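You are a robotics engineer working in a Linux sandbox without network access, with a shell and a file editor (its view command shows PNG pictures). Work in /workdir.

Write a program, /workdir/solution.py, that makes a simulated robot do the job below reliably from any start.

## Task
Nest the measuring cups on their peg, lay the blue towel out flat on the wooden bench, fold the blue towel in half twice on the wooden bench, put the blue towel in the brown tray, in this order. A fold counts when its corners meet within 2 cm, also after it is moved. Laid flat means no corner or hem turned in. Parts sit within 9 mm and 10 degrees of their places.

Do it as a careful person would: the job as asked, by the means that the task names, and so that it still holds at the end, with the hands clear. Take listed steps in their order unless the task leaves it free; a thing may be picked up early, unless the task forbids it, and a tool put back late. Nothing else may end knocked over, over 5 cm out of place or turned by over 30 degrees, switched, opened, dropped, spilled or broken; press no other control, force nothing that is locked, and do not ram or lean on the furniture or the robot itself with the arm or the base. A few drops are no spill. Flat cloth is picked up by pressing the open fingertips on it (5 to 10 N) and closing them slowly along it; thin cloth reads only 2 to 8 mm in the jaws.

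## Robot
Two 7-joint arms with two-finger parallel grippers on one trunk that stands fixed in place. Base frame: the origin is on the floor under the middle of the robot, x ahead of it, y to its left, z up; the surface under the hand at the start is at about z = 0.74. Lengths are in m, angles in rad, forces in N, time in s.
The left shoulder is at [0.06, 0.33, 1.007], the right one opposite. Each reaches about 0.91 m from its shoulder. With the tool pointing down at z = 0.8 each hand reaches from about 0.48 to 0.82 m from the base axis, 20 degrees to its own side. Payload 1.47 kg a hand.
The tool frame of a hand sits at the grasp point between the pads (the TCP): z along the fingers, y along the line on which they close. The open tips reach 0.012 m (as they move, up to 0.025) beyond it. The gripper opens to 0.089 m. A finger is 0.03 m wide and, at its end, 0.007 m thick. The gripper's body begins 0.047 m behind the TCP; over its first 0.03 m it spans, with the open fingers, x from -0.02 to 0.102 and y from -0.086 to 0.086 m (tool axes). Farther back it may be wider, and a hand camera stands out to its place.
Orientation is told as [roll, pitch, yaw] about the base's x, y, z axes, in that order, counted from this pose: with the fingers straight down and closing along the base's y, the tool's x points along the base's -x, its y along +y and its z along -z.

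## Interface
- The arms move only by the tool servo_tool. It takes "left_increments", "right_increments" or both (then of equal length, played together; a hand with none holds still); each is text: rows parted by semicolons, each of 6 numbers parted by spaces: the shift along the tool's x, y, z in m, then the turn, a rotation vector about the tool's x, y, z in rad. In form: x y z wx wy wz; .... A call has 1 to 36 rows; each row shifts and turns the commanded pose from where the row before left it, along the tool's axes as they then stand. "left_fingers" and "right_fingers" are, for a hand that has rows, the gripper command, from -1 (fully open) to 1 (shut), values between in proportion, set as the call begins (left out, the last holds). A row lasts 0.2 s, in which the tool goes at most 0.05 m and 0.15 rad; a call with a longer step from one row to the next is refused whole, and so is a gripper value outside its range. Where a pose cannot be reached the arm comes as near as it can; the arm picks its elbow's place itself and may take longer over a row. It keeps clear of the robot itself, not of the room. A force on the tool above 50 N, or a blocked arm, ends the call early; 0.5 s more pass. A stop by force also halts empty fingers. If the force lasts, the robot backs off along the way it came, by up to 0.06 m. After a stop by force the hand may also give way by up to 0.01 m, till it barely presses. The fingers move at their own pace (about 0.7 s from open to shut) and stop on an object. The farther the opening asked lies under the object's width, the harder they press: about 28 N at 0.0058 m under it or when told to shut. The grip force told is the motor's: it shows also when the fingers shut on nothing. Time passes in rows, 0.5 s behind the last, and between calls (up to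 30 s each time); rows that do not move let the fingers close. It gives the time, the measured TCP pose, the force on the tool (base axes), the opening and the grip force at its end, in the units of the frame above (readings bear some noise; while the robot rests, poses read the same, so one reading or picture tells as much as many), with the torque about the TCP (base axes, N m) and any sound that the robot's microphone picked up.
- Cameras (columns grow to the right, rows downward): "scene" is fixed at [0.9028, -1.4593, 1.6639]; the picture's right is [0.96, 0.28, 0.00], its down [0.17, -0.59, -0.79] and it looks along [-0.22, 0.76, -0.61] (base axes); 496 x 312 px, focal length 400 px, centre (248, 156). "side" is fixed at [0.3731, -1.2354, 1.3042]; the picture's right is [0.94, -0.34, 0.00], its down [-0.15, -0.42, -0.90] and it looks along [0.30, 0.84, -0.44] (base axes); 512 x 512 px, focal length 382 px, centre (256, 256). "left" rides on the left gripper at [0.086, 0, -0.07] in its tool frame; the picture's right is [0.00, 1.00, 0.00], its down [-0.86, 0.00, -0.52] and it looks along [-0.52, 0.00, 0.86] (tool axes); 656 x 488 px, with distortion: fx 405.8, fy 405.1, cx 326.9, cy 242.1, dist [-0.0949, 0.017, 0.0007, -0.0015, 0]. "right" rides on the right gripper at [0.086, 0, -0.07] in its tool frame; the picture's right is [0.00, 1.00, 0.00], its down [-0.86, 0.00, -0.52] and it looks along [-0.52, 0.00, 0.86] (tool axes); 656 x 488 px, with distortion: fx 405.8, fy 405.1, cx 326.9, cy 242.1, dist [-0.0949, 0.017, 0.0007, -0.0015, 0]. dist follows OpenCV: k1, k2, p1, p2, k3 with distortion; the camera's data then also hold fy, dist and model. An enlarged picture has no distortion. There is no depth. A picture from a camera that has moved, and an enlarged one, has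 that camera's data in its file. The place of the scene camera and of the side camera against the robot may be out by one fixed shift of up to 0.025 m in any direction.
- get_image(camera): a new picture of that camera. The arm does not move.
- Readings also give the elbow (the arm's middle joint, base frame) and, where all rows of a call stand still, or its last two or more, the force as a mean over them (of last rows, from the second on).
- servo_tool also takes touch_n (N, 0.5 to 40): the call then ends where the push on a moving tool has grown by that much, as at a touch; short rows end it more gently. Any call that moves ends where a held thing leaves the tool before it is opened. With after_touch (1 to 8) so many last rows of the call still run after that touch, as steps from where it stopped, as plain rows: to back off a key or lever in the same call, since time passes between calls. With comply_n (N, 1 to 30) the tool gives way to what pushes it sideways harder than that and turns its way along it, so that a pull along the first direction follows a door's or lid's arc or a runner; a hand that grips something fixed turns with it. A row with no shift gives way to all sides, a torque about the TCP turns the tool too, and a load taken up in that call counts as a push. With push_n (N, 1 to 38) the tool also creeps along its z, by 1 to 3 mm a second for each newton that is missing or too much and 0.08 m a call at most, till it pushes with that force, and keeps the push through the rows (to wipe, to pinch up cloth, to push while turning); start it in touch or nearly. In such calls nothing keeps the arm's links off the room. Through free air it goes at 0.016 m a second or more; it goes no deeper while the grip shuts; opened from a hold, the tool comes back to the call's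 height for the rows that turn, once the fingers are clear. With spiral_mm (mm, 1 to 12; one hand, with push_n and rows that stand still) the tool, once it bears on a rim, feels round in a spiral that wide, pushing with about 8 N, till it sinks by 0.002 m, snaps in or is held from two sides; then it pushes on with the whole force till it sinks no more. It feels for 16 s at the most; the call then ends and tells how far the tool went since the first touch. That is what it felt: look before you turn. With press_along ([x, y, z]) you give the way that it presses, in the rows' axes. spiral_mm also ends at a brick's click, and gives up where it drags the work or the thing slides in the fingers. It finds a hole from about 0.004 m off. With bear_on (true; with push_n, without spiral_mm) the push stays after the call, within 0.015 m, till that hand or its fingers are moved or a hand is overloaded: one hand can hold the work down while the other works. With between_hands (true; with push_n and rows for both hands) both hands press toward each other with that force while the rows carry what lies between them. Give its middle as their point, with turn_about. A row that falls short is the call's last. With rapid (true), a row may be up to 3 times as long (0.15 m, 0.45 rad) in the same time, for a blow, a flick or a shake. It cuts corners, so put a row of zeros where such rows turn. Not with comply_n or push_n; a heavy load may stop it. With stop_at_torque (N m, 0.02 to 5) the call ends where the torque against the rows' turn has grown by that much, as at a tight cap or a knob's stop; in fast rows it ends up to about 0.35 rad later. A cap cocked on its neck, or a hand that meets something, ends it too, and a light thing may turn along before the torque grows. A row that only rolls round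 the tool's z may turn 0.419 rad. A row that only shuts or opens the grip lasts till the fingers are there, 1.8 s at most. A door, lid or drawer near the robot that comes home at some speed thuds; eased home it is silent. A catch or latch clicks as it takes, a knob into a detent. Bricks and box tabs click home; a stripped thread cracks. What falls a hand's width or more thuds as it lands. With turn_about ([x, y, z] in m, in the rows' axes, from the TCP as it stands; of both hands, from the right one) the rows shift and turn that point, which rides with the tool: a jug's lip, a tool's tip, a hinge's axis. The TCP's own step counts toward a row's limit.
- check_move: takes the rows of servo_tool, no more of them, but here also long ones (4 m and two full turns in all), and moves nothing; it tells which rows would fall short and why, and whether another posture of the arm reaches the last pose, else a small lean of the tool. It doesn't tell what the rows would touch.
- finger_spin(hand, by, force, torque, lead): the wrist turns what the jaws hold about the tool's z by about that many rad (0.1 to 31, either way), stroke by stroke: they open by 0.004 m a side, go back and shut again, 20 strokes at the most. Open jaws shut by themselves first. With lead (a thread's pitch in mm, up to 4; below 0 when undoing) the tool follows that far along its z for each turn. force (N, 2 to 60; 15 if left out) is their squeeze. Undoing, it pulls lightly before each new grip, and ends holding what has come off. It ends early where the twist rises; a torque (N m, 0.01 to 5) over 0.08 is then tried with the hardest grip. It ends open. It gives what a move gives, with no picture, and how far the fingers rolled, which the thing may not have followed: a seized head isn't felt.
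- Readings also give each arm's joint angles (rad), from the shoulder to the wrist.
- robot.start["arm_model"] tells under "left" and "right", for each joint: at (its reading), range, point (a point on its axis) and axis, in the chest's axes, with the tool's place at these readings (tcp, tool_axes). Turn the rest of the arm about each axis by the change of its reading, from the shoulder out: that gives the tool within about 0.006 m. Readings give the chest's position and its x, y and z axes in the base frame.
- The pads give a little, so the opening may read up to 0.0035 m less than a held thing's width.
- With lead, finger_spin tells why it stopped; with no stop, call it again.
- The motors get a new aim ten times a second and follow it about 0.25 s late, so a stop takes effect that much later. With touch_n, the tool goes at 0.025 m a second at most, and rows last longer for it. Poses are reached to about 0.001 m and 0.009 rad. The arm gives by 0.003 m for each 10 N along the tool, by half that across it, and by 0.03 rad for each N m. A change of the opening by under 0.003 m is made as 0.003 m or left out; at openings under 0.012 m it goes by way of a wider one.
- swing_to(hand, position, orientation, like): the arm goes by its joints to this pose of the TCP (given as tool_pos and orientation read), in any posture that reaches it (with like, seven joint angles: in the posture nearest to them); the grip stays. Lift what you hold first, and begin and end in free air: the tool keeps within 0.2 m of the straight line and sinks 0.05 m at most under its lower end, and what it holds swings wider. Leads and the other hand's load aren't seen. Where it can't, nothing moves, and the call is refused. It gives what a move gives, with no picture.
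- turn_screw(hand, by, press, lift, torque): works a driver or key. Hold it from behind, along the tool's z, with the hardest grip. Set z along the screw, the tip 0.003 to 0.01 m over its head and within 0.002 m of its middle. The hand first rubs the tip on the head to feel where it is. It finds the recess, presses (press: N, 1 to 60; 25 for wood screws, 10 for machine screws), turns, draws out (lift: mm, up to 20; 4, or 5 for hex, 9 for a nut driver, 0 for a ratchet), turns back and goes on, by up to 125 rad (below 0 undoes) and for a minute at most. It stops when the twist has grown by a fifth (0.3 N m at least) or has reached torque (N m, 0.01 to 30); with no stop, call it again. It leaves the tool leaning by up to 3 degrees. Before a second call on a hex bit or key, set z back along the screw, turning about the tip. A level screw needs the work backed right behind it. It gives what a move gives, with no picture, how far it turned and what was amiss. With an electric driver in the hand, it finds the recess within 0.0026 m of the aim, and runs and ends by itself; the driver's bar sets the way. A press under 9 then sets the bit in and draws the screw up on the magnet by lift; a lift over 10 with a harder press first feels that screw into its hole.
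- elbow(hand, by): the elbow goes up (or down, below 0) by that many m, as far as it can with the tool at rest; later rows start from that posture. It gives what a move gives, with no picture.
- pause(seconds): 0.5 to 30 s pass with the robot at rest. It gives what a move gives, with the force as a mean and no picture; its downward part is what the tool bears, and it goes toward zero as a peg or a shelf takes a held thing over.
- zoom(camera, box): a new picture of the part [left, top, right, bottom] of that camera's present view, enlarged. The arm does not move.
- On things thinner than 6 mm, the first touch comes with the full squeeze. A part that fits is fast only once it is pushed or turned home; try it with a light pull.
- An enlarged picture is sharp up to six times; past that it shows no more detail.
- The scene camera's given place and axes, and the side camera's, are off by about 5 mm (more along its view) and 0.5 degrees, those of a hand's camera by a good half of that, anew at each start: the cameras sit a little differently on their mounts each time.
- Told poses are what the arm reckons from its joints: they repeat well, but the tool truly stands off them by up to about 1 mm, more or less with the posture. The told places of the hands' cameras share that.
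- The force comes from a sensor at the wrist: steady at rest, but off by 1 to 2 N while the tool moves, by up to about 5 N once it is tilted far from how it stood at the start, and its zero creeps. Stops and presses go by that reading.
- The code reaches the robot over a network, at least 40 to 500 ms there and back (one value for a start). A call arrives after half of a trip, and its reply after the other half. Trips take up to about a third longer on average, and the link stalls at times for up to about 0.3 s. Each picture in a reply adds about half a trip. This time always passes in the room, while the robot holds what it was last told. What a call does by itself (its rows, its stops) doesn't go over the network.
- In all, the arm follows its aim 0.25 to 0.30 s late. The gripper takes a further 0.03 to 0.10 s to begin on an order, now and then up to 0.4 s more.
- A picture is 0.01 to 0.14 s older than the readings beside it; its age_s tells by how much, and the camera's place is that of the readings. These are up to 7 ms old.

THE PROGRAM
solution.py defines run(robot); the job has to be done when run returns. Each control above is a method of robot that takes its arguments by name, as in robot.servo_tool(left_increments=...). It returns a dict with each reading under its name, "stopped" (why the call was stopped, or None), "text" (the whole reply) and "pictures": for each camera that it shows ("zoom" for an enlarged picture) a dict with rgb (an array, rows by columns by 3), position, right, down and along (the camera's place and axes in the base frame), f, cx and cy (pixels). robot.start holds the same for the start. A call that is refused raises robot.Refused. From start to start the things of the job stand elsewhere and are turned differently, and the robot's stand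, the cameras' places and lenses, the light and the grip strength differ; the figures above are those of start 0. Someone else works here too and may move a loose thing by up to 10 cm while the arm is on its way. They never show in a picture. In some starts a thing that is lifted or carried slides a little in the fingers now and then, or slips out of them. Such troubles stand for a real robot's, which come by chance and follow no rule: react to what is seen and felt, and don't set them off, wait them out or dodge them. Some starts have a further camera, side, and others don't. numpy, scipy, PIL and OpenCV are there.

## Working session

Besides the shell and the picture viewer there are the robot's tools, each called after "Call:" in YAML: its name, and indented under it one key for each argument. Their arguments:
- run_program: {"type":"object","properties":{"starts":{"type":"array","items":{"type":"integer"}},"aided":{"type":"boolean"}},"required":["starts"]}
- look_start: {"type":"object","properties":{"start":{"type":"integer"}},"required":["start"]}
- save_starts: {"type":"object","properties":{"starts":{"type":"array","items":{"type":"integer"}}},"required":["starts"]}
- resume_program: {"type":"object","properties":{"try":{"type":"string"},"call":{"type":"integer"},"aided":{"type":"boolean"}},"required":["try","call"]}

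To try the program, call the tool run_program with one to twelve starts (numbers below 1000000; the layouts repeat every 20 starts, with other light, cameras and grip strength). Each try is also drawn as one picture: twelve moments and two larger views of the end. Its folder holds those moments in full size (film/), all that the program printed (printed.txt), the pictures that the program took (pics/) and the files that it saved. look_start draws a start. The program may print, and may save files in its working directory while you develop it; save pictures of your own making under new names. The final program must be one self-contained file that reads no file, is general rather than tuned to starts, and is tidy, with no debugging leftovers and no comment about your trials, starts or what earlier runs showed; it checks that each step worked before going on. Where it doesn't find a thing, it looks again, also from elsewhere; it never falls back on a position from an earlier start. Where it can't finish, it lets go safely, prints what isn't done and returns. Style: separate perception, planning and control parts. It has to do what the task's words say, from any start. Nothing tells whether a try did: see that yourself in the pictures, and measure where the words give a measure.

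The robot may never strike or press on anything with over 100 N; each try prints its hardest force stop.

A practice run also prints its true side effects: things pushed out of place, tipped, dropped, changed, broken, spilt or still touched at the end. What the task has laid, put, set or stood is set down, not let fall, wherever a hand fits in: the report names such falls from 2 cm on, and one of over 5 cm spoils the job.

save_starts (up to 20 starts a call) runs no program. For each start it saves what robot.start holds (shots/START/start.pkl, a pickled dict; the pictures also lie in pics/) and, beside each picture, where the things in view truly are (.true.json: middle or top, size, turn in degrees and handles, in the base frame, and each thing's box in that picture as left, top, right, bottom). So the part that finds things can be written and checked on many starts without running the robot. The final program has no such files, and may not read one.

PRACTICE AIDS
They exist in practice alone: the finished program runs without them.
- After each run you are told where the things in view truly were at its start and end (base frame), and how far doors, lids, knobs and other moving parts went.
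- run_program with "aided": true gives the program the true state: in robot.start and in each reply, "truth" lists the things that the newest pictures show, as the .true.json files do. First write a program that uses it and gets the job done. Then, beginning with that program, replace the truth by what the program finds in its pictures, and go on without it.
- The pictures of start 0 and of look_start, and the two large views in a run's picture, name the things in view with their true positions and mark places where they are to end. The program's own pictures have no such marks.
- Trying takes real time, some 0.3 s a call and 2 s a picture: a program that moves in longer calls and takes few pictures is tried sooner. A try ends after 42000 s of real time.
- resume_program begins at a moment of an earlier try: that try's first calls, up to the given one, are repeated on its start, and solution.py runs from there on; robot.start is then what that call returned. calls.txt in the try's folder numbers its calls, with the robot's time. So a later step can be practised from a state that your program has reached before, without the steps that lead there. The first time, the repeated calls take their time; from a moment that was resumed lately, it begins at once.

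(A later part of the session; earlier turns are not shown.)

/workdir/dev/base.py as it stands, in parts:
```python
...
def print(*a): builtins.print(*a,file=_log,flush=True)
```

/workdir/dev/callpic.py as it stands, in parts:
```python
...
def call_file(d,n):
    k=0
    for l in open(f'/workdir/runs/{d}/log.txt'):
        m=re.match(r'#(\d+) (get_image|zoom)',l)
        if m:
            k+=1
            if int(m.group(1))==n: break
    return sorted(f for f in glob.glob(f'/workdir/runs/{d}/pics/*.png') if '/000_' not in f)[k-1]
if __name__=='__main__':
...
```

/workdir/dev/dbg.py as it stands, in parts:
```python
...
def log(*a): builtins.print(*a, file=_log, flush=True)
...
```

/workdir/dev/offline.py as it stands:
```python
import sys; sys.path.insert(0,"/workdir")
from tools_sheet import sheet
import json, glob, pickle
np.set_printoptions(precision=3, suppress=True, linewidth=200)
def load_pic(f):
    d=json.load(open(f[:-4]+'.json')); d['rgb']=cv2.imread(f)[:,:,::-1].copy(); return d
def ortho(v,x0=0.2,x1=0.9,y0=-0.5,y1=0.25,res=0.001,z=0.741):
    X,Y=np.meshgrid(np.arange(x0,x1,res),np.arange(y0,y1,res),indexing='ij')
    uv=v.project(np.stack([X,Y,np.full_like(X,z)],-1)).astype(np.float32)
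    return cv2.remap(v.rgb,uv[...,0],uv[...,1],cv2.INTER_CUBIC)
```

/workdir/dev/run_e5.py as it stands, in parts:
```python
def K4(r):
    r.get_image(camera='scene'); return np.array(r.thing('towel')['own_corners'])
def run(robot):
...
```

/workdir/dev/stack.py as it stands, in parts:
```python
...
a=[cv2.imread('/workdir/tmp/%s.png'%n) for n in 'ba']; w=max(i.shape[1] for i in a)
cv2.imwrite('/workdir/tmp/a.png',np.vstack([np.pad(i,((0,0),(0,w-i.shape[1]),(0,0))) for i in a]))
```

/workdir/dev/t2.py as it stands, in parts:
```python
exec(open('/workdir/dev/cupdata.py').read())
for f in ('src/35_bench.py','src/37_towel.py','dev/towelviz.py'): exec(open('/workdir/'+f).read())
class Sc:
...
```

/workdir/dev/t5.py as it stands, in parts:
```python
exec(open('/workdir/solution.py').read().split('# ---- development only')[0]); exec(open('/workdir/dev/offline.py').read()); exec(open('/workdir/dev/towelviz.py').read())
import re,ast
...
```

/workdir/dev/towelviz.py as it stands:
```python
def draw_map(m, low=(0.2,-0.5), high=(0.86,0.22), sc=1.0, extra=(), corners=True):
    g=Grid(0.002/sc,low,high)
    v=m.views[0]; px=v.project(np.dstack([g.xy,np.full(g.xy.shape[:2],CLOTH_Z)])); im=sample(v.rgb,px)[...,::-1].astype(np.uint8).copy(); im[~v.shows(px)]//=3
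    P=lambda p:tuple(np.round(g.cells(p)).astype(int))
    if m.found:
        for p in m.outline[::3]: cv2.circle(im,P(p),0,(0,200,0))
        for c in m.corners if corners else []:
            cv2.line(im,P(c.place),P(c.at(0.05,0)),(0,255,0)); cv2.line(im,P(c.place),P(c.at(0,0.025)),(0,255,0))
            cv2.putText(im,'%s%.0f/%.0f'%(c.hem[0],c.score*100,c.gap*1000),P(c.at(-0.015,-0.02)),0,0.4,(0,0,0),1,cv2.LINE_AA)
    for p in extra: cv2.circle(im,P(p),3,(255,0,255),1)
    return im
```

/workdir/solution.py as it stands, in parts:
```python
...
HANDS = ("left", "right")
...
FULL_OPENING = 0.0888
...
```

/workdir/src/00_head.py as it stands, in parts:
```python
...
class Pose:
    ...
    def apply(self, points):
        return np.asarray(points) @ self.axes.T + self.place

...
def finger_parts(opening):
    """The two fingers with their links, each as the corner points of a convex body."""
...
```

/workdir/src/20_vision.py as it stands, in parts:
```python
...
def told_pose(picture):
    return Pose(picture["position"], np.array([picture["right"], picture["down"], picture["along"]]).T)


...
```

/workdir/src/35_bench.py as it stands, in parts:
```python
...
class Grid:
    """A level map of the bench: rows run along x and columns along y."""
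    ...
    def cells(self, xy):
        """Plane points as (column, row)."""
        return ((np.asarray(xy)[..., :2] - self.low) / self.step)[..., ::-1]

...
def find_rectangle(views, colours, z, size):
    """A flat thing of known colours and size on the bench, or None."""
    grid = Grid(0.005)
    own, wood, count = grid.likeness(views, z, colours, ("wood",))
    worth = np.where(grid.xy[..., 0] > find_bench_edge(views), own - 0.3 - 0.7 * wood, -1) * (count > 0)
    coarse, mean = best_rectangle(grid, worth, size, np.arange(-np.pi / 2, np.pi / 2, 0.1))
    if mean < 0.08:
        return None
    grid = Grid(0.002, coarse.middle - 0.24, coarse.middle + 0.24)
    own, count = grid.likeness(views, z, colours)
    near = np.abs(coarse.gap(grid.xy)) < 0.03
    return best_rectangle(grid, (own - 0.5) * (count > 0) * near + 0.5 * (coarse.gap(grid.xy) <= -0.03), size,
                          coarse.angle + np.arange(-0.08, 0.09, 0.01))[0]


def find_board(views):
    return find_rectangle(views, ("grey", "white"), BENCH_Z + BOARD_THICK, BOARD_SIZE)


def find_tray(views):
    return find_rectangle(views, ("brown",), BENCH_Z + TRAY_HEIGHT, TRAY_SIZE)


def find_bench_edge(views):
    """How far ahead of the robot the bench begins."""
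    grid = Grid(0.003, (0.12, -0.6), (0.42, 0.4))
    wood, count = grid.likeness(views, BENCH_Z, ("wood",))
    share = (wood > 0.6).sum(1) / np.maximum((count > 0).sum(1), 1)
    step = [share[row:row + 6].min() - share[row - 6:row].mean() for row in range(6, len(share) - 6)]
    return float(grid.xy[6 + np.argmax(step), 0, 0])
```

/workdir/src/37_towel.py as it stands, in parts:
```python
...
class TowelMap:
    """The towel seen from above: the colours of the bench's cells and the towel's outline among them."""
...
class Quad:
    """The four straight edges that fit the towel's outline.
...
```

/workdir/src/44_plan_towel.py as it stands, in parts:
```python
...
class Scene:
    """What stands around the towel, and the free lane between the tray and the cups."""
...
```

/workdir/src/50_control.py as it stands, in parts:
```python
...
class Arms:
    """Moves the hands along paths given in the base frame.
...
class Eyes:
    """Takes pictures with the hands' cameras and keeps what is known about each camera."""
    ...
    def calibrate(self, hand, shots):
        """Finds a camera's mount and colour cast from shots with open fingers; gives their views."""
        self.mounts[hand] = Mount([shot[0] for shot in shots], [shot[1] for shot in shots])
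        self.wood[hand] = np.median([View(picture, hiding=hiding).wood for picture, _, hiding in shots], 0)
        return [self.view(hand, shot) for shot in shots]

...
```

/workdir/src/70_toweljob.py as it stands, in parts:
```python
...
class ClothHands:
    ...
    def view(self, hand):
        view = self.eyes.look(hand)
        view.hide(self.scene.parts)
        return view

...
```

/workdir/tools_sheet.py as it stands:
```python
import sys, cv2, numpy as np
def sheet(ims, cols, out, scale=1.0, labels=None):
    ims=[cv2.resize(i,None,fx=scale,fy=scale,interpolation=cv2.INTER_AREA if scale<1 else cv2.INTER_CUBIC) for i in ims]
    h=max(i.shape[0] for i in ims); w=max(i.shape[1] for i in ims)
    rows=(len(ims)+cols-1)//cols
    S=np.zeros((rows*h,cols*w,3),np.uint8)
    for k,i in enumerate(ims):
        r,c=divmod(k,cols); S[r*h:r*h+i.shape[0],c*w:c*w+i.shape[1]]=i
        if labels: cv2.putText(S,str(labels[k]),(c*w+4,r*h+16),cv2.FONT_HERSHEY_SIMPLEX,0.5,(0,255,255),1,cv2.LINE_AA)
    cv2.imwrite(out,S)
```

```bash
cd /workdir; cat > dev/test_rect.py <<'EOF'
import os,sys,re,time,glob
os.chdir('/workdir/tmp')
for f in sorted(glob.glob('/workdir/src/[0-5]*')): exec(open(f).read())
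exec(open('/workdir/dev/offline.py').read())
def survey_views(d):
    s=int(d.split('start')[-1]); first=pickle.load(open('/workdir/shots/%d/start.pkl'%(s%20),'rb'))
    class R: start=first
    arms=Arms(R); eyes=Eyes(arms); views={}
    for hand in HANDS:
        pics=[load_pic(f) for f in sorted(glob.glob(d+'/pics/*_%s.png'%hand))[1:5]]
        tools=[told_pose(p)*eyes.tool_in_camera[hand] for p in pics]
        views[hand]=eyes.calibrate(hand,[(p,t,[t.apply(part) for part in finger_parts(FULL_OPENING)]) for p,t in zip(pics,tools)])[1:]
    T={}
    for f in glob.glob('/workdir/shots/%d/pics/*.true.json'%(s%20)):
        j=json.load(open(f))
        for t in (j if isinstance(j,list) else j.get('things',[])): T[t['name']]=t
    return views,T
if __name__=='__main__':
  for d in sorted(glob.glob('/workdir/runs/01[456]_start*')):
    try: views,T=survey_views(d)
    except Exception as e: print(d,e); continue
    tb=[t for n,t in T.items() if 'board' in n][0]; tt=[t for n,t in T.items() if 'tray' in n][0]
    t=time.time(); b=find_board(views['left']); tr=find_tray(views['right']); e=find_bench_edge(views['left']+views['right'])
    err=lambda r,t: r and (((r.middle-t['centre'][:2])*1000).round(), round((np.degrees(r.angle)-t['yaw']+45)%90-45,1), round(np.degrees(r.angle)))
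    print(d[-11:],'board',err(b,tb),'tray',err(tr,tt),'edge %.3f'%e, round(find_bench_edge(views['left']),3), round(find_bench_edge(views['right']),3),'%.1fs'%(time.time()-t))
EOF
python3 dev/test_rect.py
```

```text
Traceback (most recent call last):
  File "/workdir/dev/test_rect.py", line 25, in <module>
    print(d[-11:],'board',err(b,tb),'tray',err(tr,tt),'edge %.3f'%e, round(find_bench_edge(views['left']),3), round(find_bench_edge(views['right']),3),'%.1fs'%(time.time()-t))
                                           ~~~^^^^^^^
  File "/workdir/dev/test_rect.py", line 24, in <lambda>
    err=lambda r,t: r and (((r.middle-t['centre'][:2])*1000).round(), round((np.degrees(r.angle)-t['yaw']+45)%90-45,1), round(np.degrees(r.angle)))
                                      ~^^^^^^^^^^
KeyError: 'centre'
```

```bash
cd /workdir; python3 - <<'EOF'
import json
j=json.load(open('/workdir/shots/1/pics/000_scene.true.json'))
for t in (j if isinstance(j,list) else j.get('things')): print(t)
EOF
```

```text
{'name': 'teal measuring cup', 'centre': [0.376, 0.245, 0.784], 'size': [0.104, 0.155, 0.064], 'yaw': -93.0, 'tilt': 0, 'foot_top_z': [0.752, 0.816], 'box': [250, 76, 274, 95]}
{'name': 'yellow measuring cup', 'centre': [0.342, 0.414, 0.774], 'size': [0.09, 0.148, 0.04], 'yaw': -36.0, 'tilt': 13, 'foot_top_z': [0.735, 0.813], 'box': [259, 65, 280, 76]}
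{'name': 'pink measuring cup', 'centre': [0.528, 0.246, 0.772], 'size': [0.076, 0.141, 0.04], 'yaw': -163.0, 'tilt': 0, 'foot_top_z': [0.752, 0.792], 'box': [276, 84, 290, 103]}
{'name': 'orange measuring cup', 'centre': [0.742, 0.291, 0.76], 'size': [0.063, 0.135, 0.04], 'yaw': 142.0, 'tilt': 0, 'foot_top_z': [0.74, 0.78], 'box': [309, 96, 331, 110]}
{'name': 'white measuring cup', 'centre': [0.556, 0.413, 0.772], 'size': [0.052, 0.129, 0.04], 'yaw': -145.0, 'tilt': 0, 'foot_top_z': [0.752, 0.792], 'box': [295, 72, 305, 89]}
{'name': 'blue towel', 'centre': [0.448, -0.02, 0.759], 'corners': [[0.332, -0.106, 0.742], [0.494, -0.147, 0.745], [0.537, 0.069, 0.752], [0.395, 0.096, 0.751]], 'top_z': 0.805, 'own_corners': [[0.518, -0.128, 0.741], [0.47, 0.037, 0.741], [0.515, 0.026, 0.761], [0.332, -0.106, 0.742]], 'lies_open': 0.29, 'box': [225, 102, 271, 136]}
{'name': 'wooden bench', 'top': [0.665, -0.06, 0.74], 'size': [1.18, 0.78], 'yaw': -90.0}
{'name': 'linen tray', 'top': [0.459, -0.418, 0.746], 'size': [0.213, 0.278], 'yaw': -103.0}
{'name': 'cup board', 'centre': [0.476, 0.299, 0.746], 'size': [0.23, 0.36, 0.012], 'yaw': -93.0, 'tilt': 0, 'foot_top_z': [0.74, 0.752], 'box': [245, 72, 313, 111]}
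```

```bash
cd /workdir; sed -i "s/t\['centre'\]\[:2\]/t.get('centre',t.get('top'))[:2]/" dev/test_rect.py; python3 dev/test_rect.py
```

```text
014_start10 board (array([ -9., 440.]), np.float64(16.9), 19) tray (array([0., 3.]), np.float64(-0.7), 10) edge 0.213 0.201 0.216 0.3s
014_start13 board (array([-16., 466.]), np.float64(6.7), 14) tray (array([1., 1.]), np.float64(0.1), 5) edge 0.213 0.198 0.216 0.3s
014_start14 board (array([ 1., -3.]), np.float64(0.1), 5) tray (array([ 1., -1.]), np.float64(0.2), 25) edge 0.216 0.201 0.219 0.3s
014_start15 board (array([-2.,  2.]), np.float64(0.7), 14) tray (array([2., 0.]), np.float64(0.4), 11) edge 0.213 0.201 0.216 0.3s
014_start17 board (array([-48., 376.]), np.float64(-6.1), -4) tray (array([1., 1.]), np.float64(-0.7), -17) edge 0.216 0.216 0.216 0.3s
014_start19 board (array([-0.,  1.]), np.float64(0.5), 5) tray (array([0., 3.]), np.float64(0.2), -18) edge 0.267 0.267 0.267 0.3s
/014_start4 board (array([-44., 428.]), np.float64(25.9), 19) tray (array([ 0., -1.]), np.float64(0.3), 10) edge 0.216 0.204 0.216 0.2s
/014_start7 board (array([-38., 420.]), np.float64(-6.1), -4) tray (array([-1.,  2.]), np.float64(0.4), -1) edge 0.216 0.198 0.216 0.2s
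/015_start1 board (array([-39., 427.]), np.float64(21.9), 19) tray (array([-1., -2.]), np.float64(-0.2), -13) edge 0.264 0.204 0.264 0.2s
015_start10 board (array([-12., 439.]), np.float64(16.9), 19) tray (array([0., 3.]), np.float64(-0.7), 10) edge 0.213 0.201 0.216 0.2s
015_start11 board (array([-2.,  2.]), np.float64(-0.2), -5) tray (array([-0.,  1.]), np.float64(0.2), 21) edge 0.264 0.264 0.264 0.2s
015_start14 board (array([ 1., -3.]), np.float64(0.1), 5) tray (array([ 1., -1.]), np.float64(0.2), 25) edge 0.216 0.201 0.216 0.2s
015_start15 board (array([-2.,  2.]), np.float64(0.7), 14) tray (array([2., 0.]), np.float64(0.4), 11) edge 0.213 0.21 0.216 0.3s
015_start16 board (array([-72., 394.]), np.float64(-3.3), 2) tray (array([-1., -0.]), np.float64(0.1), -11) edge 0.216 0.216 0.216 0.3s
015_start18 board (array([-29., 403.]), np.float64(-4.1), -4) tray (array([ 1., -1.]), np.float64(0.6), 13) edge 0.216 0.213 0.216 0.2s
015_start19 board (array([-0.,  1.]), np.float64(0.5), 5) tray (array([0., 3.]), np.float64(0.2), -18) edge 0.267 0.267 0.267 0.2s
/015_start3 board (array([-1., -1.]), np.float64(-0.0), 0) tray (array([ 0., -0.]), np.float64(-0.4), -18) edge 0.267 0.201 0.267 0.2s
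/015_start4 board (array([-44., 428.]), np.float64(25.9), 19) tray (array([ 0., -1.]), np.float64(0.3), 10) edge 0.216 0.204 0.213 0.2s
/015_start6 board (array([2., 0.]), np.float64(-0.3), 2) tray (array([1., 2.]), np.float64(0.2), 2) edge 0.216 0.216 0.222 0.2s
/015_start9 board (array([-48., 400.]), np.float64(-1.1), -4) tray (array([0., 1.]), np.float64(0.4), 11) edge 0.216 0.216 0.216 0.3s
/016_start0 board (array([-97., 438.]), np.float64(-3.1), -4) tray (array([2., 1.]), np.float64(0.3), 10) edge 0.267 0.207 0.267 0.2s
/016_start1 board (array([-39., 427.]), np.float64(21.9), 19) tray (array([-1., -2.]), np.float64(-0.2), -13) edge 0.264 0.204 0.264 0.2s
016_start11 board (array([-2.,  2.]), np.float64(-0.2), -5) tray (array([-0.,  1.]), np.float64(0.2), 21) edge 0.264 0.264 0.264 0.2s
/016_start2 board (array([-27., 423.]), np.float64(1.7), 2) tray (array([ 0., -0.]), np.float64(-0.1), -4) edge 0.216 0.201 0.216 0.3s
/016_start4 board (array([-39., 424.]), np.float64(25.9), 19) tray (array([ 1., -1.]), np.float64(0.3), 10) edge 0.216 0.204 0.216 0.2s
/016_start5 board (array([-2., -0.]), np.float64(-0.2), -5) tray (array([ 1., -1.]), np.float64(-0.2), -1) edge 0.216 0.198 0.216 0.2s
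/016_start6 board (array([2., 0.]), np.float64(-0.3), 2) tray (array([1., 2.]), np.float64(0.2), 2) edge 0.216 0.216 0.222 0.2s
/016_start7 board (array([-37., 420.]), np.float64(-6.1), -4) tray (array([-1.,  2.]), np.float64(0.4), -1) edge 0.216 0.216 0.216 0.2s
```

```bash
cd /workdir; python3 - <<'EOF'
import re
p='src/35_bench.py'; s=open(p).read()
s=s.replace('''    worth = np.where(grid.xy[..., 0] > find_bench_edge(views), own - 0.3 - 0.7 * wood, -1) * (count > 0)
''','''    bare = cv2.morphologyEx((wood > 0.7).astype(np.uint8), cv2.MORPH_OPEN, np.ones((7, 7), np.uint8))
    bench = cv2.fillConvexPoly(bare.copy(), cv2.convexHull(cv2.findNonZero(bare)), 1) if bare.any() else bare
    worth = np.where(bench, own - 0.3 - 0.7 * wood, -0.5) * (count > 0)
''')
open(p,'w').write(s)
EOF
python3 dev/test_rect.py; python3 - <<'EOF'
import json,glob
for s in range(20):
    T={}
    for f in glob.glob('/workdir/shots/%d/pics/*.true.json'%s):
        j=json.load(open(f))
        for t in (j if isinstance(j,list) else j.get('things',[])): T[t['name']]=t
    b=T['wooden bench']; c=T['cup board']; t=T['linen tray']; w=T['blue towel']; k=T.get('teal measuring cup')
    print(s,'bench x %.3f..%.3f y %.3f..%.3f'%(b['top'][0]-b['size'][1]/2,b['top'][0]+b['size'][1]/2,b['top'][1]-b['size'][0]/2,b['top'][1]+b['size'][0]/2),b['yaw'],'board',c['centre'][:2],c['yaw']+90,'tray',t['top'][:2],t['yaw']+90,'towel',w['centre'][:2],w['lies_open'],'teal',k['centre'][:2],k['yaw']-90)
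EOF
```

```text
014_start10 board (array([-1.,  1.]), np.float64(-0.3), 2) tray (array([0., 3.]), np.float64(-0.7), 10) edge 0.213 0.201 0.216 0.3s
014_start13 board (array([-2.,  1.]), np.float64(-0.2), 7) tray (array([1., 1.]), np.float64(0.1), 5) edge 0.213 0.198 0.216 0.2s
014_start14 board (array([ 1., -3.]), np.float64(0.1), 5) tray (array([ 1., -1.]), np.float64(0.2), 25) edge 0.216 0.201 0.219 0.2s
014_start15 board (array([-2.,  2.]), np.float64(0.7), 14) tray (array([2., 0.]), np.float64(0.4), 11) edge 0.213 0.201 0.216 0.2s
014_start17 board (array([ 1., -0.]), np.float64(0.8), 3) tray (array([1., 1.]), np.float64(-0.7), -17) edge 0.216 0.216 0.216 0.2s
014_start19 board (array([-0.,  1.]), np.float64(0.5), 5) tray (array([0., 3.]), np.float64(0.2), -18) edge 0.267 0.267 0.267 0.2s
/014_start4 board (array([ 1., -1.]), np.float64(0.1), -7) tray (array([ 0., -1.]), np.float64(0.3), 10) edge 0.216 0.204 0.216 0.2s
/014_start7 board (array([-2.,  3.]), np.float64(0.8), 3) tray (array([-1.,  2.]), np.float64(0.4), -1) edge 0.216 0.198 0.216 0.2s
/015_start1 board (array([-1., -4.]), np.float64(0.7), -2) tray (array([-1., -2.]), np.float64(-0.2), -13) edge 0.264 0.204 0.264 0.2s
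015_start10 board (array([-1.,  1.]), np.float64(-0.3), 2) tray (array([0., 3.]), np.float64(-0.7), 10) edge 0.213 0.201 0.216 0.2s
015_start11 board (array([-2.,  2.]), np.float64(-0.2), -5) tray (array([-0.,  1.]), np.float64(0.2), 21) edge 0.264 0.264 0.264 0.3s
015_start14 board (array([ 1., -3.]), np.float64(0.1), 5) tray (array([ 1., -1.]), np.float64(0.2), 25) edge 0.216 0.201 0.216 0.2s
015_start15 board (array([-2.,  2.]), np.float64(0.7), 14) tray (array([2., 0.]), np.float64(0.4), 11) edge 0.213 0.21 0.216 0.2s
015_start16 board (array([-2., -0.]), np.float64(0.7), 6) tray (array([-1., -0.]), np.float64(0.1), -11) edge 0.216 0.216 0.216 0.3s
015_start18 board (array([-1.,  1.]), np.float64(-0.0), 0) tray (array([ 1., -1.]), np.float64(0.6), 13) edge 0.216 0.213 0.216 0.3s
015_start19 board (array([-0.,  1.]), np.float64(0.5), 5) tray (array([0., 3.]), np.float64(0.2), -18) edge 0.267 0.267 0.267 0.3s
/015_start3 board (array([-1., -1.]), np.float64(-0.0), 0) tray (array([ 0., -0.]), np.float64(-0.4), -18) edge 0.267 0.201 0.267 0.2s
/015_start4 board (array([ 1., -1.]), np.float64(0.1), -7) tray (array([ 0., -1.]), np.float64(0.3), 10) edge 0.216 0.204 0.213 0.2s
/015_start6 board (array([2., 0.]), np.float64(-0.3), 2) tray (array([1., 2.]), np.float64(0.2), 2) edge 0.216 0.216 0.222 0.2s
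/015_start9 board (array([-1.,  0.]), np.float64(0.7), -2) tray (array([0., 1.]), np.float64(0.4), 11) edge 0.216 0.216 0.216 0.2s
/016_start0 board (array([-0.,  3.]), np.float64(1.5), 1) tray (array([2., 1.]), np.float64(0.3), 10) edge 0.267 0.207 0.267 0.3s
/016_start1 board (array([-1., -4.]), np.float64(0.7), -2) tray (array([-1., -2.]), np.float64(-0.2), -13) edge 0.264 0.204 0.264 0.2s
016_start11 board (array([-2.,  2.]), np.float64(-0.2), -5) tray (array([-0.,  1.]), np.float64(0.2), 21) edge 0.264 0.264 0.264 0.2s
/016_start2 board (array([-0., -1.]), np.float64(-0.0), 0) tray (array([ 0., -0.]), np.float64(-0.1), -4) edge 0.216 0.201 0.216 0.2s
/016_start4 board (array([ 1., -1.]), np.float64(0.1), -7) tray (array([ 1., -1.]), np.float64(0.3), 10) edge 0.216 0.204 0.216 0.3s
/016_start5 board (array([-2., -0.]), np.float64(-0.2), -5) tray (array([ 0., -0.]), np.float64(-0.2), -1) edge 0.216 0.198 0.216 0.3s
/016_start6 board (array([2., 0.]), np.float64(-0.3), 2) tray (array([1., 2.]), np.float64(0.2), 2) edge 0.216 0.216 0.222 0.3s
/016_start7 board (array([-2.,  1.]), np.float64(0.8), 3) tray (array([-1.,  2.]), np.float64(0.4), -1) edge 0.216 0.216 0.216 0.3s
0 bench x 0.275..1.055 y -0.750..0.430 -90.0 board [0.535, 0.232] -1.0 tray [0.472, -0.551] 10.0 towel [0.412, -0.174] 0.22 teal [0.438, 0.175] -181.0
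1 bench x 0.275..1.055 y -0.650..0.530 -90.0 board [0.476, 0.299] -3.0 tray [0.459, -0.418] -13.0 towel [0.448, -0.02] 0.29 teal [0.376, 0.245] -183.0
2 bench x 0.225..1.005 y -0.700..0.480 -90.0 board [0.441, 0.244] 0.0 tray [0.424, -0.418] -4.0 towel [0.403, -0.055] 0.27 teal [0.344, 0.186] -180.0
3 bench x 0.275..1.055 y -0.700..0.480 -90.0 board [0.485, 0.265] 0.0 tray [0.472, -0.387] -18.0 towel [0.475, -0.034] 0.33 teal [0.407, 0.136] -105.0
4 bench x 0.225..1.005 y -0.700..0.480 -90.0 board [0.466, 0.288] -7.0 tray [0.398, -0.419] 10.0 towel [0.422, -0.187] 0.26 teal [0.352, 0.195] -119.0
5 bench x 0.225..1.005 y -0.650..0.530 -90.0 board [0.468, 0.34] -5.0 tray [0.395, -0.432] -1.0 towel [0.445, -0.039] 0.29 teal [0.367, 0.225] -118.0
6 bench x 0.225..1.005 y -0.650..0.530 -90.0 board [0.447, 0.323] 2.0 tray [0.428, -0.435] 2.0 towel [0.435, -0.12] 0.26 teal [0.335, 0.226] -190.0
7 bench x 0.225..1.005 y -0.700..0.480 -90.0 board [0.443, 0.248] 2.0 tray [0.434, -0.468] -1.0 towel [0.412, -0.042] 0.24 teal [0.349, 0.186] -178.0
8 bench x 0.275..1.055 y -0.650..0.530 -90.0 board [0.483, 0.301] -1.0 tray [0.459, -0.446] -5.0 towel [0.522, -0.045] 0.3 teal [0.386, 0.244] -181.0
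9 bench x 0.225..1.005 y -0.700..0.480 -90.0 board [0.452, 0.268] -3.0 tray [0.407, -0.401] 11.0 towel [0.495, -0.078] 0.29 teal [0.313, 0.208] -162.0
10 bench x 0.225..1.005 y -0.700..0.480 -90.0 board [0.439, 0.279] 2.0 tray [0.425, -0.451] 11.0 towel [0.452, -0.117] 0.26 teal [0.348, 0.191] -77.0
11 bench x 0.275..1.055 y -0.650..0.530 -90.0 board [0.482, 0.288] -5.0 tray [0.474, -0.368] 21.0 towel [0.438, -0.072] 0.27 teal [0.38, 0.239] -185.0
12 bench x 0.225..1.005 y -0.700..0.480 -90.0 board [0.45, 0.297] 0.0 tray [0.419, -0.491] 7.0 towel [0.445, -0.128] 0.3 teal [0.353, 0.239] -180.0
13 bench x 0.225..1.005 y -0.700..0.480 -90.0 board [0.451, 0.258] 7.0 tray [0.397, -0.45] 5.0 towel [0.371, -0.082] 0.25 teal [0.373, 0.189] -173.0
14 bench x 0.225..1.005 y -0.550..0.630 -90.0 board [0.468, 0.408] 5.0 tray [0.425, -0.349] 25.0 towel [0.398, -0.031] 0.32 teal [0.343, 0.305] -162.0
15 bench x 0.225..1.005 y -0.600..0.580 -90.0 board [0.451, 0.362] 13.0 tray [0.401, -0.383] 11.0 towel [0.467, 0.046] 0.28 teal [0.371, 0.283] -167.0
16 bench x 0.225..1.005 y -0.700..0.480 -90.0 board [0.478, 0.268] 5.0 tray [0.414, -0.437] -11.0 towel [0.455, -0.13] 0.31 teal [0.387, 0.201] -175.0
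17 bench x 0.225..1.005 y -0.700..0.480 -90.0 board [0.454, 0.292] 2.0 tray [0.429, -0.434] -16.0 towel [0.43, -0.077] 0.28 teal [0.36, 0.23] -178.0
18 bench x 0.225..1.005 y -0.700..0.480 -90.0 board [0.435, 0.265] 0.0 tray [0.434, -0.418] 12.0 towel [0.382, -0.082] 0.29 teal [0.338, 0.207] -180.0
19 bench x 0.275..1.055 y -0.650..0.530 -90.0 board [0.49, 0.297] 4.0 tray [0.468, -0.441] -18.0 towel [0.486, -0.116] 0.26 teal [0.388, 0.235] -209.0
```

```bash
cd /workdir; for r in 019_start5 020_start6 021_start5 026_start5 027_start5 028_start5 029_start5; do echo == $r; grep -hE "^(ERR|SIDES|quad|PARAMS|   TOWEL|  PINCH|LOOK)" runs/$r/log.txt | cut -c1-260; done
```

```text
== 019_start5
  PINCH True {'left': 0.0023, 'right': 0.0023}
   TOWEL open 0.1 top 1.019 [[0.675, 0.083, 0.794], [0.696, 0.083, 0.798], [0.694, -0.252, 0.799], [0.681, -0.242, 0.792]] {}
   TOWEL open 0.51 top 0.774 [[0.627, 0.086, 0.748], [0.634, 0.083, 0.747], [0.625, -0.25, 0.756], [0.633, -0.242, 0.742]] {}
LOOK 1 call 17 t=439 held {} area 0.078 open 0.53 [('0.95', 'blue true#1 err [3. 4.] z0.747'), ('0.82', 'blue true#2 err [ 6. -3.] z0.757'), ('0.80', 'blue true#0 err [-220.    3.] z0.748'), ('0.80', 'blue true#2 err [-215.   -3.] z0.757')] [[0.627, 0.086, 0.7
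   TOWEL open 0.53 top 0.758 [[0.627, 0.086, 0.748], [0.634, 0.083, 0.747], [0.625, -0.249, 0.757], [0.633, -0.242, 0.742]] {}
ERR fold1 pairs [-7.  3.  1.] [  8.   7. -15.] max4 335 top 0.758
  PINCH True {'left': 0.0041, 'right': 0.0041}
   TOWEL open 0.07 top 0.974 [[0.605, -0.062, 0.78], [0.625, -0.072, 0.812], [0.633, -0.094, 0.81], [0.63, -0.081, 0.81]] {}
   TOWEL open 0.2 top 0.838 [[0.608, -0.005, 0.747], [0.628, -0.014, 0.741], [0.636, -0.041, 0.741], [0.63, -0.036, 0.742]] {}
LOOK 2 call 40 t=480 held {} area 0.043 open 0.29 [('0.95', 'blue true#2 err [   3. -147.] z0.741'), ('0.80', 'blue true#3 err [-223. -153.] z0.741'), ('0.80', 'blue true#0 err [-201.   -2.] z0.748')] [[0.606, -0.005, 0.748], [0.623, -0.012, 0.741], [0.636, -0
   TOWEL open 0.29 top 0.762 [[0.606, -0.005, 0.748], [0.623, -0.012, 0.741], [0.636, -0.041, 0.741], [0.63, -0.036, 0.741]] {}
ERR fold2 pairs [-17.   7.   7.] [-6.  5.  0.] max4 47 top 0.762
  PINCH {'right': 0.002}
   TOWEL open 0.14 top 0.985 [[0.608, -0.025, 0.749], [0.583, -0.116, 0.804], [0.532, -0.142, 0.804], [0.613, -0.073, 0.745]] {}
   TOWEL open 0.31 top 0.794 [[0.409, -0.173, 0.748], [0.475, -0.347, 0.747], [0.409, -0.364, 0.754], [0.442, -0.202, 0.744]] {}
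LOOK 3 call 56 t=506 held {} area 0.049 open 0.3 [('0.98', 'white true#0 err [1. 5.] z0.748')] [[0.409, -0.173, 0.748], [0.472, -0.343, 0.747], [0.408, -0.363, 0.751], [0.442, -0.202, 0.744]]
   TOWEL open 0.3 top 0.792 [[0.409, -0.173, 0.748], [0.472, -0.343, 0.747], [0.408, -0.363, 0.751], [0.442, -0.202, 0.744]] {}
ERR tray pairs [-63. 170.   1.] [ 34. 161.  -7.] max4 190 top 0.792
== 020_start6
  PINCH True {'left': 0.0003, 'right': 0.0027}
   TOWEL open 0.23 top 1.018 [[0.68, -0.294, 0.812], [0.691, -0.253, 0.797], [0.515, -0.239, 0.744], [0.696, -0.058, 0.741]] {}
   TOWEL open 0.28 top 0.789 [[0.598, -0.329, 0.746], [0.602, -0.276, 0.755], [0.478, -0.25, 0.741], [0.662, -0.061, 0.741]] {}
LOOK 1 call 17 t=431 held {} area 0.044 open 0.29 [('0.92', 'white true#3 err [ 1. -2.] z0.741'), ('0.81', 'white true#0 err [-2. -5.] z0.746')] [[0.598, -0.329, 0.746], [0.603, -0.276, 0.754], [0.478, -0.25, 0.741], [0.662, -0.061, 0.741]]
   TOWEL open 0.29 top 0.788 [[0.598, -0.329, 0.746], [0.603, -0.276, 0.754], [0.478, -0.25, 0.741], [0.662, -0.061, 0.741]] {}
ERR fold1 pairs [ -5. -53.  -8.] [184. 189.   0.] max4 276 top 0.788
  PINCH True {'left': 0.0, 'right': 0.0032}
   TOWEL open 0.18 top 0.957 [[0.695, -0.163, 0.802], [0.609, -0.269, 0.755], [0.482, -0.248, 0.741], [0.677, -0.152, 0.801]] {}
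   TOWEL open 0.24 top 0.8 [[0.746, -0.24, 0.741], [0.603, -0.265, 0.759], [0.483, -0.245, 0.742], [0.724, -0.257, 0.742]] {}
LOOK 2 call 41 t=485 held {} area 0.037 open 0.24 [('0.93', 'blue true#2 err [-2. -1.] z0.742'), ('0.73', 'white true#0 err [-1. -2.] z0.741')] [[0.745, -0.24, 0.741], [0.603, -0.265, 0.76], [0.483, -0.245, 0.742], [0.724, -0.256, 0.742]]
   TOWEL open 0.24 top 0.804 [[0.745, -0.24, 0.741], [0.603, -0.265, 0.76], [0.483, -0.245, 0.742], [0.724, -0.256, 0.742]] {}
ERR fold2 pairs [142.  25. -19.] [241. -11.   0.] max4 262 top 0.804
  PINCH {'right': 0.002}
   TOWEL open 0.17 top 0.979 [[0.695, -0.204, 0.823], [0.607, -0.27, 0.761], [0.483, -0.245, 0.742], [0.705, -0.196, 0.871]] {}
   TOWEL open 0.31 top 0.794 [[0.446, -0.43, 0.747], [0.602, -0.279, 0.757], [0.479, -0.26, 0.742], [0.499, -0.421, 0.748]] {}
LOOK 3 call 57 t=517 held {} area 0.052 open 0.33 [('0.89', 'white true#2 err [38. 84.] z0.742')] [[0.446, -0.438, 0.747], [0.602, -0.28, 0.757], [0.479, -0.263, 0.742], [0.502, -0.433, 0.749]]
   TOWEL open 0.33 top 0.793 [[0.446, -0.438, 0.747], [0.602, -0.28, 0.757], [0.479, -0.263, 0.742], [0.502, -0.433, 0.749]] {}
ERR tray pairs [-156. -158.  -10.] [  23. -170.    7.] max4 222 top 0.793
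== 021_start5
PARAMS {}
LOOK 1 call 2 t=404 held {} area 0.149 open 0.99 [('0.97', 'white true#3 err [-2. -3.] z0.747'), ('0.95', 'white true#0 err [-3.  4.] z0.741'), ('0.80', 'blue true#2 err [8. 1.] z0.756')] [[0.3, 0.08, 0.741], [0.746, 0.075, 0.741], [0.744, -0.246, 0.756], [0.3
   TOWEL open 0.99 top 0.759 [[0.3, 0.08, 0.741], [0.746, 0.075, 0.741], [0.744, -0.246, 0.756], [0.3, -0.242, 0.747]] {}
ERR start pairs [-446.    5.    0.] [-444.    4.   -9.] max4 551 top 0.759
SIDES [0.436 0.338 0.455 0.333] area 0.1489
quad [[0.734, 0.083], [0.299, 0.091], [0.299, -0.246], [0.754, -0.25]]
  PINCH True {'left': 0.0145, 'right': 0.0023}
   TOWEL open 0.09 top 1.011 [[0.667, 0.031, 0.801], [0.669, 0.017, 0.786], [0.552, -0.295, 0.793], [0.54, -0.263, 0.783]] {}
   TOWEL open 0.47 top 0.775 [[0.637, 0.05, 0.75], [0.64, 0.029, 0.742], [0.51, -0.266, 0.764], [0.523, -0.259, 0.748]] {}
LOOK 2 call 20 t=434 held {} area 0.074 open 0.49 [('0.80', 'blue true#2 err [-190.   77.] z0.764'), ('0.71', 'blue true#0 err [-186.   72.] z0.751')] [[0.637, 0.049, 0.751], [0.64, 0.029, 0.742], [0.51, -0.266, 0.764], [0.523, -0.259, 0.748]]
   TOWEL open 0.49 top 0.768 [[0.637, 0.049, 0.751], [0.64, 0.029, 0.742], [0.51, -0.266, 0.764], [0.523, -0.259, 0.748]] {}
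ERR fold1 pairs [-3. 20.  9.] [ 13.   7. -16.] max4 340 top 0.768
SIDES [0.216 0.338 0.223 0.339] area 0.0743
quad [[0.652, 0.05], [0.448, 0.121], [0.321, -0.192], [0.531, -0.267]]
  PINCH True {'left': 0.0107, 'right': 0.0041}
   TOWEL open 0.09 top 0.963 [[0.513, -0.192, 0.767], [0.545, -0.199, 0.817], [0.522, -0.256, 0.792], [0.535, -0.219, 0.806]] {}
   TOWEL open 0.26 top 0.786 [[0.521, -0.183, 0.741], [0.566, -0.166, 0.743], [0.558, -0.212, 0.754], [0.547, -0.191, 0.741]] {}
LOOK 3 call 38 t=467 held {} area 0.043 open 0.28 [('0.96', 'blue true#1 err [ 56. 122.] z0.743'), ('0.80', 'blue true#2 err [ 4. -2.] z0.755')] [[0.521, -0.183, 0.741], [0.565, -0.167, 0.743], [0.556, -0.212, 0.755], [0.547, -0.191, 0.741]]
   TOWEL open 0.28 top 0.769 [[0.521, -0.183, 0.741], [0.565, -0.167, 0.743], [0.556, -0.212, 0.755], [0.547, -0.191, 0.741]] {}
ERR fold2 pairs [-44. -16.  -2.] [ -9.  21. -14.] max4 48 top 0.769
SIDES [0.234 0.183 0.239 0.184] area 0.0428
  PINCH True {'right': 0.0067}
   TOWEL open 0.23 top 0.781 [[0.526, -0.178, 0.741], [0.577, -0.151, 0.741], [0.568, -0.191, 0.748], [0.556, -0.178, 0.741]] {}
   TOWEL open 0.12 top 0.962 [[0.547, -0.129, 0.812], [0.528, -0.063, 0.82], [0.584, -0.148, 0.826], [0.567, -0.133, 0.828]] {}
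   TOWEL open 0.22 top 0.793 [[0.468, -0.507, 0.747], [0.434, -0.455, 0.747], [0.508, -0.503, 0.759], [0.492, -0.493, 0.747]] {}
LOOK 4 call 57 t=498 held {} area 0.040 open 0.23 [] [[0.468, -0.509, 0.747], [0.434, -0.455, 0.747], [0.512, -0.503, 0.756], [0.493, -0.495, 0.747]]
   TOWEL open 0.23 top 0.791 [[0.468, -0.509, 0.747], [0.434, -0.455, 0.747], [0.512, -0.503, 0.756], [0.493, -0.495, 0.747]] {}
ERR tray pairs [ 34. -54.   0.] [-19.   8.  -9.] max4 92 top 0.791
SIDES [0.211 0.174 0.244 0.183] area 0.0402
== 026_start5
PARAMS {'do': [2, 3]}
LOOK 1 call 2 t=444 held {} area 0.078 open 0.53 [('0.95', 'blue true#1 err [3. 4.] z0.747'), ('0.81', 'blue true#2 err [ 6. -3.] z0.757'), ('0.80', 'blue true#0 err [-220.    3.] z0.748'), ('0.80', 'blue true#2 err [-216.   -2.] z0.757')] [[0.627, 0.086, 0.74
   TOWEL open 0.53 top 0.758 [[0.627, 0.086, 0.748], [0.634, 0.083, 0.747], [0.625, -0.249, 0.757], [0.633, -0.242, 0.742]] {}
ERR start pairs [-7.  3.  1.] [  8.   7. -15.] max4 335 top 0.758
SIDES [0.235 0.338 0.23  0.338] area 0.0784
quad [[0.639, 0.092], [0.404, 0.087], [0.409, -0.251], [0.639, -0.246]]
  PINCH True {'left': 0.0052, 'right': 0.0052}
   TOWEL open 0.07 top 0.932 [[0.511, -0.279, 0.766], [0.512, -0.284, 0.775], [0.499, -0.304, 0.768], [0.505, -0.288, 0.764]] {}
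   TOWEL open 0.26 top 0.774 [[0.544, -0.202, 0.741], [0.556, -0.189, 0.741], [0.541, -0.206, 0.755], [0.541, -0.205, 0.741]] {}
LOOK 2 call 22 t=478 held {} area 0.041 open 0.27 [('0.95', 'blue true#1 err [ 59. 139.] z0.741'), ('0.87', 'blue true#2 err [ 6. -3.] z0.755'), ('0.80', 'blue true#1 err [-157.  227.] z0.741'), ('0.80', 'blue true#3 err [-210.   85.] z0.741')] [[0.544, -0.202
   TOWEL open 0.27 top 0.759 [[0.544, -0.202, 0.741], [0.556, -0.189, 0.741], [0.541, -0.206, 0.755], [0.541, -0.205, 0.741]] {}
ERR fold2 pairs [-12. -13.   0.] [  0.   1. -14.] max4 27 top 0.759
SIDES [0.232 0.176 0.239 0.175] area 0.0412
  PINCH True {'right': 0.0023}
   TOWEL open 0.25 top 0.776 [[0.547, -0.199, 0.741], [0.559, -0.185, 0.742], [0.552, -0.184, 0.759], [0.543, -0.201, 0.741]] {}
   TOWEL open 0.15 top 0.942 [[0.543, -0.178, 0.741], [0.574, -0.078, 0.741], [0.512, -0.123, 0.795], [0.54, -0.181, 0.741]] {}
   TOWEL open 0.15 top 0.811 [[0.396, -0.36, 0.747], [0.441, -0.53, 0.749], [0.434, -0.528, 0.772], [0.435, -0.41, 0.747]] {}
LOOK 3 call 42 t=514 held {} area 0.026 open 0.16 [] [[0.396, -0.36, 0.747], [0.441, -0.53, 0.748], [0.434, -0.53, 0.771], [0.435, -0.411, 0.747]]
   TOWEL open 0.16 top 0.811 [[0.396, -0.36, 0.747], [0.441, -0.53, 0.748], [0.434, -0.53, 0.771], [0.435, -0.411, 0.747]] {}
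ERR tray pairs [-45. 170.  -1.] [  1. 119. -24.] max4 176 top 0.811
SIDES [0.122 0.186 0.204 0.135] area 0.0263
== 027_start5
PARAMS {'do': [3], 'op3': 0.045, 'in3': -0.015, 'push3': 5, 'spread': 0}
LOOK 1 call 2 t=483 held {} area 0.041 open 0.27 [('0.93', 'blue true#1 err [ 57. 140.] z0.741'), ('0.80', 'blue true#3 err [-210.   86.] z0.741'), ('0.80', 'blue true#1 err [-157.  227.] z0.741'), ('0.77', 'blue true#2 err [ 3. -4.] z0.755')] [[0.544, -0.202,
   TOWEL open 0.27 top 0.759 [[0.544, -0.202, 0.741], [0.556, -0.189, 0.741], [0.541, -0.206, 0.755], [0.541, -0.205, 0.741]] {}
ERR start pairs [-12. -13.   0.] [  0.   1. -14.] max4 27 top 0.759
SIDES [0.233 0.176 0.241 0.176] area 0.0414
  PINCH at [-0.    -0.002  0.002] [-0.054  0.136 -0.011]
   TOWEL open 0.27 top 0.759 [[0.544, -0.202, 0.741], [0.556, -0.189, 0.741], [0.541, -0.206, 0.755], [0.541, -0.205, 0.741]] {}
   TOWEL open 0.26 top 0.758 [[0.544, -0.202, 0.741], [0.556, -0.189, 0.741], [0.541, -0.206, 0.755], [0.541, -0.205, 0.741]] {}
   TOWEL open 0.26 top 0.761 [[0.542, -0.209, 0.741], [0.554, -0.195, 0.742], [0.539, -0.213, 0.755], [0.538, -0.211, 0.741]] {}
  PINCH 0.0041
LOOK 2 call 23 t=505 held {'right': None} area 0.000 open 0.25 [] [[0.542, -0.209, 0.741], [0.554, -0.195, 0.742], [0.539, -0.212, 0.755], [0.538, -0.211, 0.741]]
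   TOWEL open 0.25 top 0.779 [[0.542, -0.209, 0.741], [0.554, -0.195, 0.742], [0.539, -0.212, 0.755], [0.538, -0.211, 0.741]] {}
ERR tray pairs [-12. -14.  -1.] [ -1.   1. -14.] max4 26 top 0.779
== 028_start5
PARAMS {'do': [3]}
LOOK 1 call 2 t=483 held {} area 0.041 open 0.27 [('0.93', 'blue true#1 err [ 57. 140.] z0.741'), ('0.85', 'blue true#1 err [-155.  226.] z0.741'), ('0.80', 'blue true#3 err [-210.   86.] z0.741'), ('0.76', 'blue true#2 err [ 3. -4.] z0.755')] [[0.544, -0.202,
   TOWEL open 0.27 top 0.759 [[0.544, -0.202, 0.741], [0.556, -0.189, 0.741], [0.541, -0.206, 0.755], [0.541, -0.205, 0.741]] {}
ERR start pairs [-12. -13.   0.] [  0.   1. -14.] max4 27 top 0.759
SIDES [0.233 0.176 0.241 0.176] area 0.0414
  PINCH at [-0.001 -0.001  0.001] [-0.08   0.126 -0.013]
  PINCH 0.0043
   TOWEL open 0.07 top 0.979 [[0.553, -0.065, 0.798], [0.561, -0.054, 0.803], [0.552, -0.103, 0.803], [0.544, -0.085, 0.796]] {}
   TOWEL open 0.24 top 0.778 [[0.49, -0.505, 0.747], [0.466, -0.522, 0.75], [0.488, -0.53, 0.77], [0.486, -0.522, 0.747]] {}
LOOK 2 call 25 t=516 held {} area 0.045 open 0.26 [] [[0.491, -0.505, 0.747], [0.465, -0.522, 0.75], [0.488, -0.53, 0.77], [0.487, -0.523, 0.747]]
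   TOWEL open 0.26 top 0.771 [[0.491, -0.505, 0.747], [0.465, -0.522, 0.75], [0.488, -0.53, 0.77], [0.487, -0.523, 0.747]] {}
ERR tray pairs [26. 17. -3.] [ -1.   7. -23.] max4 34 top 0.771
SIDES [0.25  0.188 0.222 0.19 ] area 0.0450
== 029_start5
PARAMS {}
LOOK 1 call 2 t=483 held {} area 0.041 open 0.27 [('0.94', 'blue true#1 err [ 59. 139.] z0.741'), ('0.85', 'blue true#2 err [ 3. -4.] z0.755'), ('0.84', 'blue true#1 err [-154.  226.] z0.741'), ('0.80', 'blue true#3 err [-210.   85.] z0.741')] [[0.544, -0.202,
   TOWEL open 0.27 top 0.759 [[0.544, -0.202, 0.741], [0.556, -0.189, 0.741], [0.541, -0.206, 0.755], [0.541, -0.205, 0.741]] {}
ERR start pairs [-12. -13.   0.] [  0.   1. -14.] max4 27 top 0.759
SIDES [0.231 0.176 0.24  0.175] area 0.0412
  PINCH start [[-10.0, 8.0, 0.0], [-4.0, 25.0, 0.0], [-11.0, 3.0, 14.0], [-12.0, 4.0, 0.0]] 0.759
  PINCH press 8 [[-10.0, 8.0, 0.0], [-4.0, 25.0, 1.0], [-10.0, 4.0, 12.0], [-12.0, 4.0, 0.0]] 0.759
  PINCH press 25 [[-7.0, 9.0, 0.0], [-2.0, 27.0, 1.0], [-8.0, 5.0, 11.0], [-9.0, 6.0, 0.0]] 0.759
  PINCH spine [[-7.0, 10.0, 0.0], [-1.0, 28.0, 1.0], [-8.0, 6.0, 11.0], [-9.0, 6.0, 0.0]] 0.759
  PINCH spine [[-7.0, 10.0, 0.0], [-1.0, 28.0, 1.0], [-8.0, 6.0, 11.0], [-9.0, 6.0, 0.0]] 0.759
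  PINCH stroke spine [[-7.0, 10.0, 0.0], [-1.0, 28.0, 1.0], [3.0, 21.0, 12.0], [-9.0, 6.0, 0.0]] 0.772
  PINCH wait [[-7.0, 10.0, 0.0], [-1.0, 28.0, 1.0], [3.0, 21.0, 12.0], [-9.0, 6.0, 0.0]] 0.772
```

```bash
cd /workdir; cat > tmp/t.py <<'EOF'
__name__='x'
exec(open('/workdir/dev/test_rect.py').read()); exec(open('/workdir/dev/towelviz.py').read())
ims=[];lab=[]
def looks(d, s):
    first=pickle.load(open('/workdir/shots/%d/start.pkl'%(s%20),'rb'))
    class R: start=first
    arms=Arms(R); eyes=Eyes(arms); views={}
    for hand in HANDS:
        pics=[load_pic(f) for f in sorted(glob.glob(d+'/pics/*_%s.png'%hand))[1:5]]
        tools=[told_pose(p)*eyes.tool_in_camera[hand] for p in pics]
        views[hand]=eyes.calibrate(hand,[(p,t,[t.apply(part) for part in finger_parts(FULL_OPENING)]) for p,t in zip(pics,tools)])[1:]
    scene=Scene(find_bench_edge(views['left']+views['right']),find_tray(views['right']),find_board(views['left']),[])
    L=open(d+'/log.txt').read().split('\n'); files=sorted(glob.glob(d+'/pics/*.png')); files=[f for f in files if not os.path.basename(f).startswith('000')]; k=0
    for l in L:
        if 'get_image' in l: k+=1
        if l.startswith('LOOK'):
            f=files[k-1]; hand=f.split('_')[-1][:-4]; p=load_pic(f); t=told_pose(p)*eyes.tool_in_camera[hand]
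            m=TowelMap([eyes.view(hand,(p,t,[t.apply(part) for part in finger_parts(FULL_OPENING)]))],scene); K=np.array(eval(l[l.rindex('[['):]))
            if m.found: yield m,K,l.split()[1],scene
for s in (1,2,6,7,5,0,11):
    for m,K,n,scene in looks('/workdir/runs/016_start%d'%s,s):
        if m.area>0.135:
            q=Quad(m); print(s,n,q.sides,q.gaps*1000,round(m.area/.1512,3),K.tolist())
            lo,hi=q.middle-[.26,.2],q.middle+[.26,.2]
            im=draw_map(m,lo,hi,2.0,extra=K,corners=False); g=Grid(0.001,lo,hi)
            cv2.polylines(im,[np.round(g.cells(q.corners)).astype(np.int32)],True,(0,0,255))
            ims.append(im); lab.append('%d/%s'%(s,n))
sheet(ims[:12],4,'/workdir/tmp/a.png',1,lab)
EOF
python3 tmp/t.py
```

```text
2 12 [0.42  0.346 0.467 0.297] [ 2.854  7.254 11.528 12.819] 0.932 [[0.754, -0.246, 0.746], [0.304, -0.212, 0.741], [0.351, 0.118, 0.744], [0.77, 0.037, 0.765]]
6 9 [0.44  0.324 0.462 0.332] [0.698 5.902 5.8   3.303] 0.977 [[0.754, -0.235, 0.753], [0.305, -0.252, 0.741], [0.301, 0.077, 0.745], [0.733, 0.093, 0.742]]
5 5 [0.437 0.319 0.458 0.34 ] [3.086 5.003 6.414 5.17 ] 0.973 [[0.309, 0.072, 0.752], [0.759, 0.072, 0.741], [0.757, -0.262, 0.749], [0.31, -0.232, 0.754]]
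5 6 [0.438 0.34  0.445 0.333] [ 2.192  4.115  5.83  11.003] 0.982 [[0.295, 0.087, 0.742], [0.742, 0.077, 0.744], [0.734, -0.24, 0.757], [0.3, -0.241, 0.752]]
5 7 [0.415 0.334 0.471 0.325] [ 3.877  7.51   9.237 12.074] 0.951 [[0.313, 0.069, 0.748], [0.727, 0.085, 0.742], [0.755, -0.246, 0.754], [0.307, -0.236, 0.748]]
5 8 [0.436 0.338 0.455 0.332] [ 0.463 10.943  5.466  5.703] 0.984 [[0.3, 0.08, 0.741], [0.746, 0.075, 0.741], [0.744, -0.246, 0.756], [0.3, -0.242, 0.747]]
```

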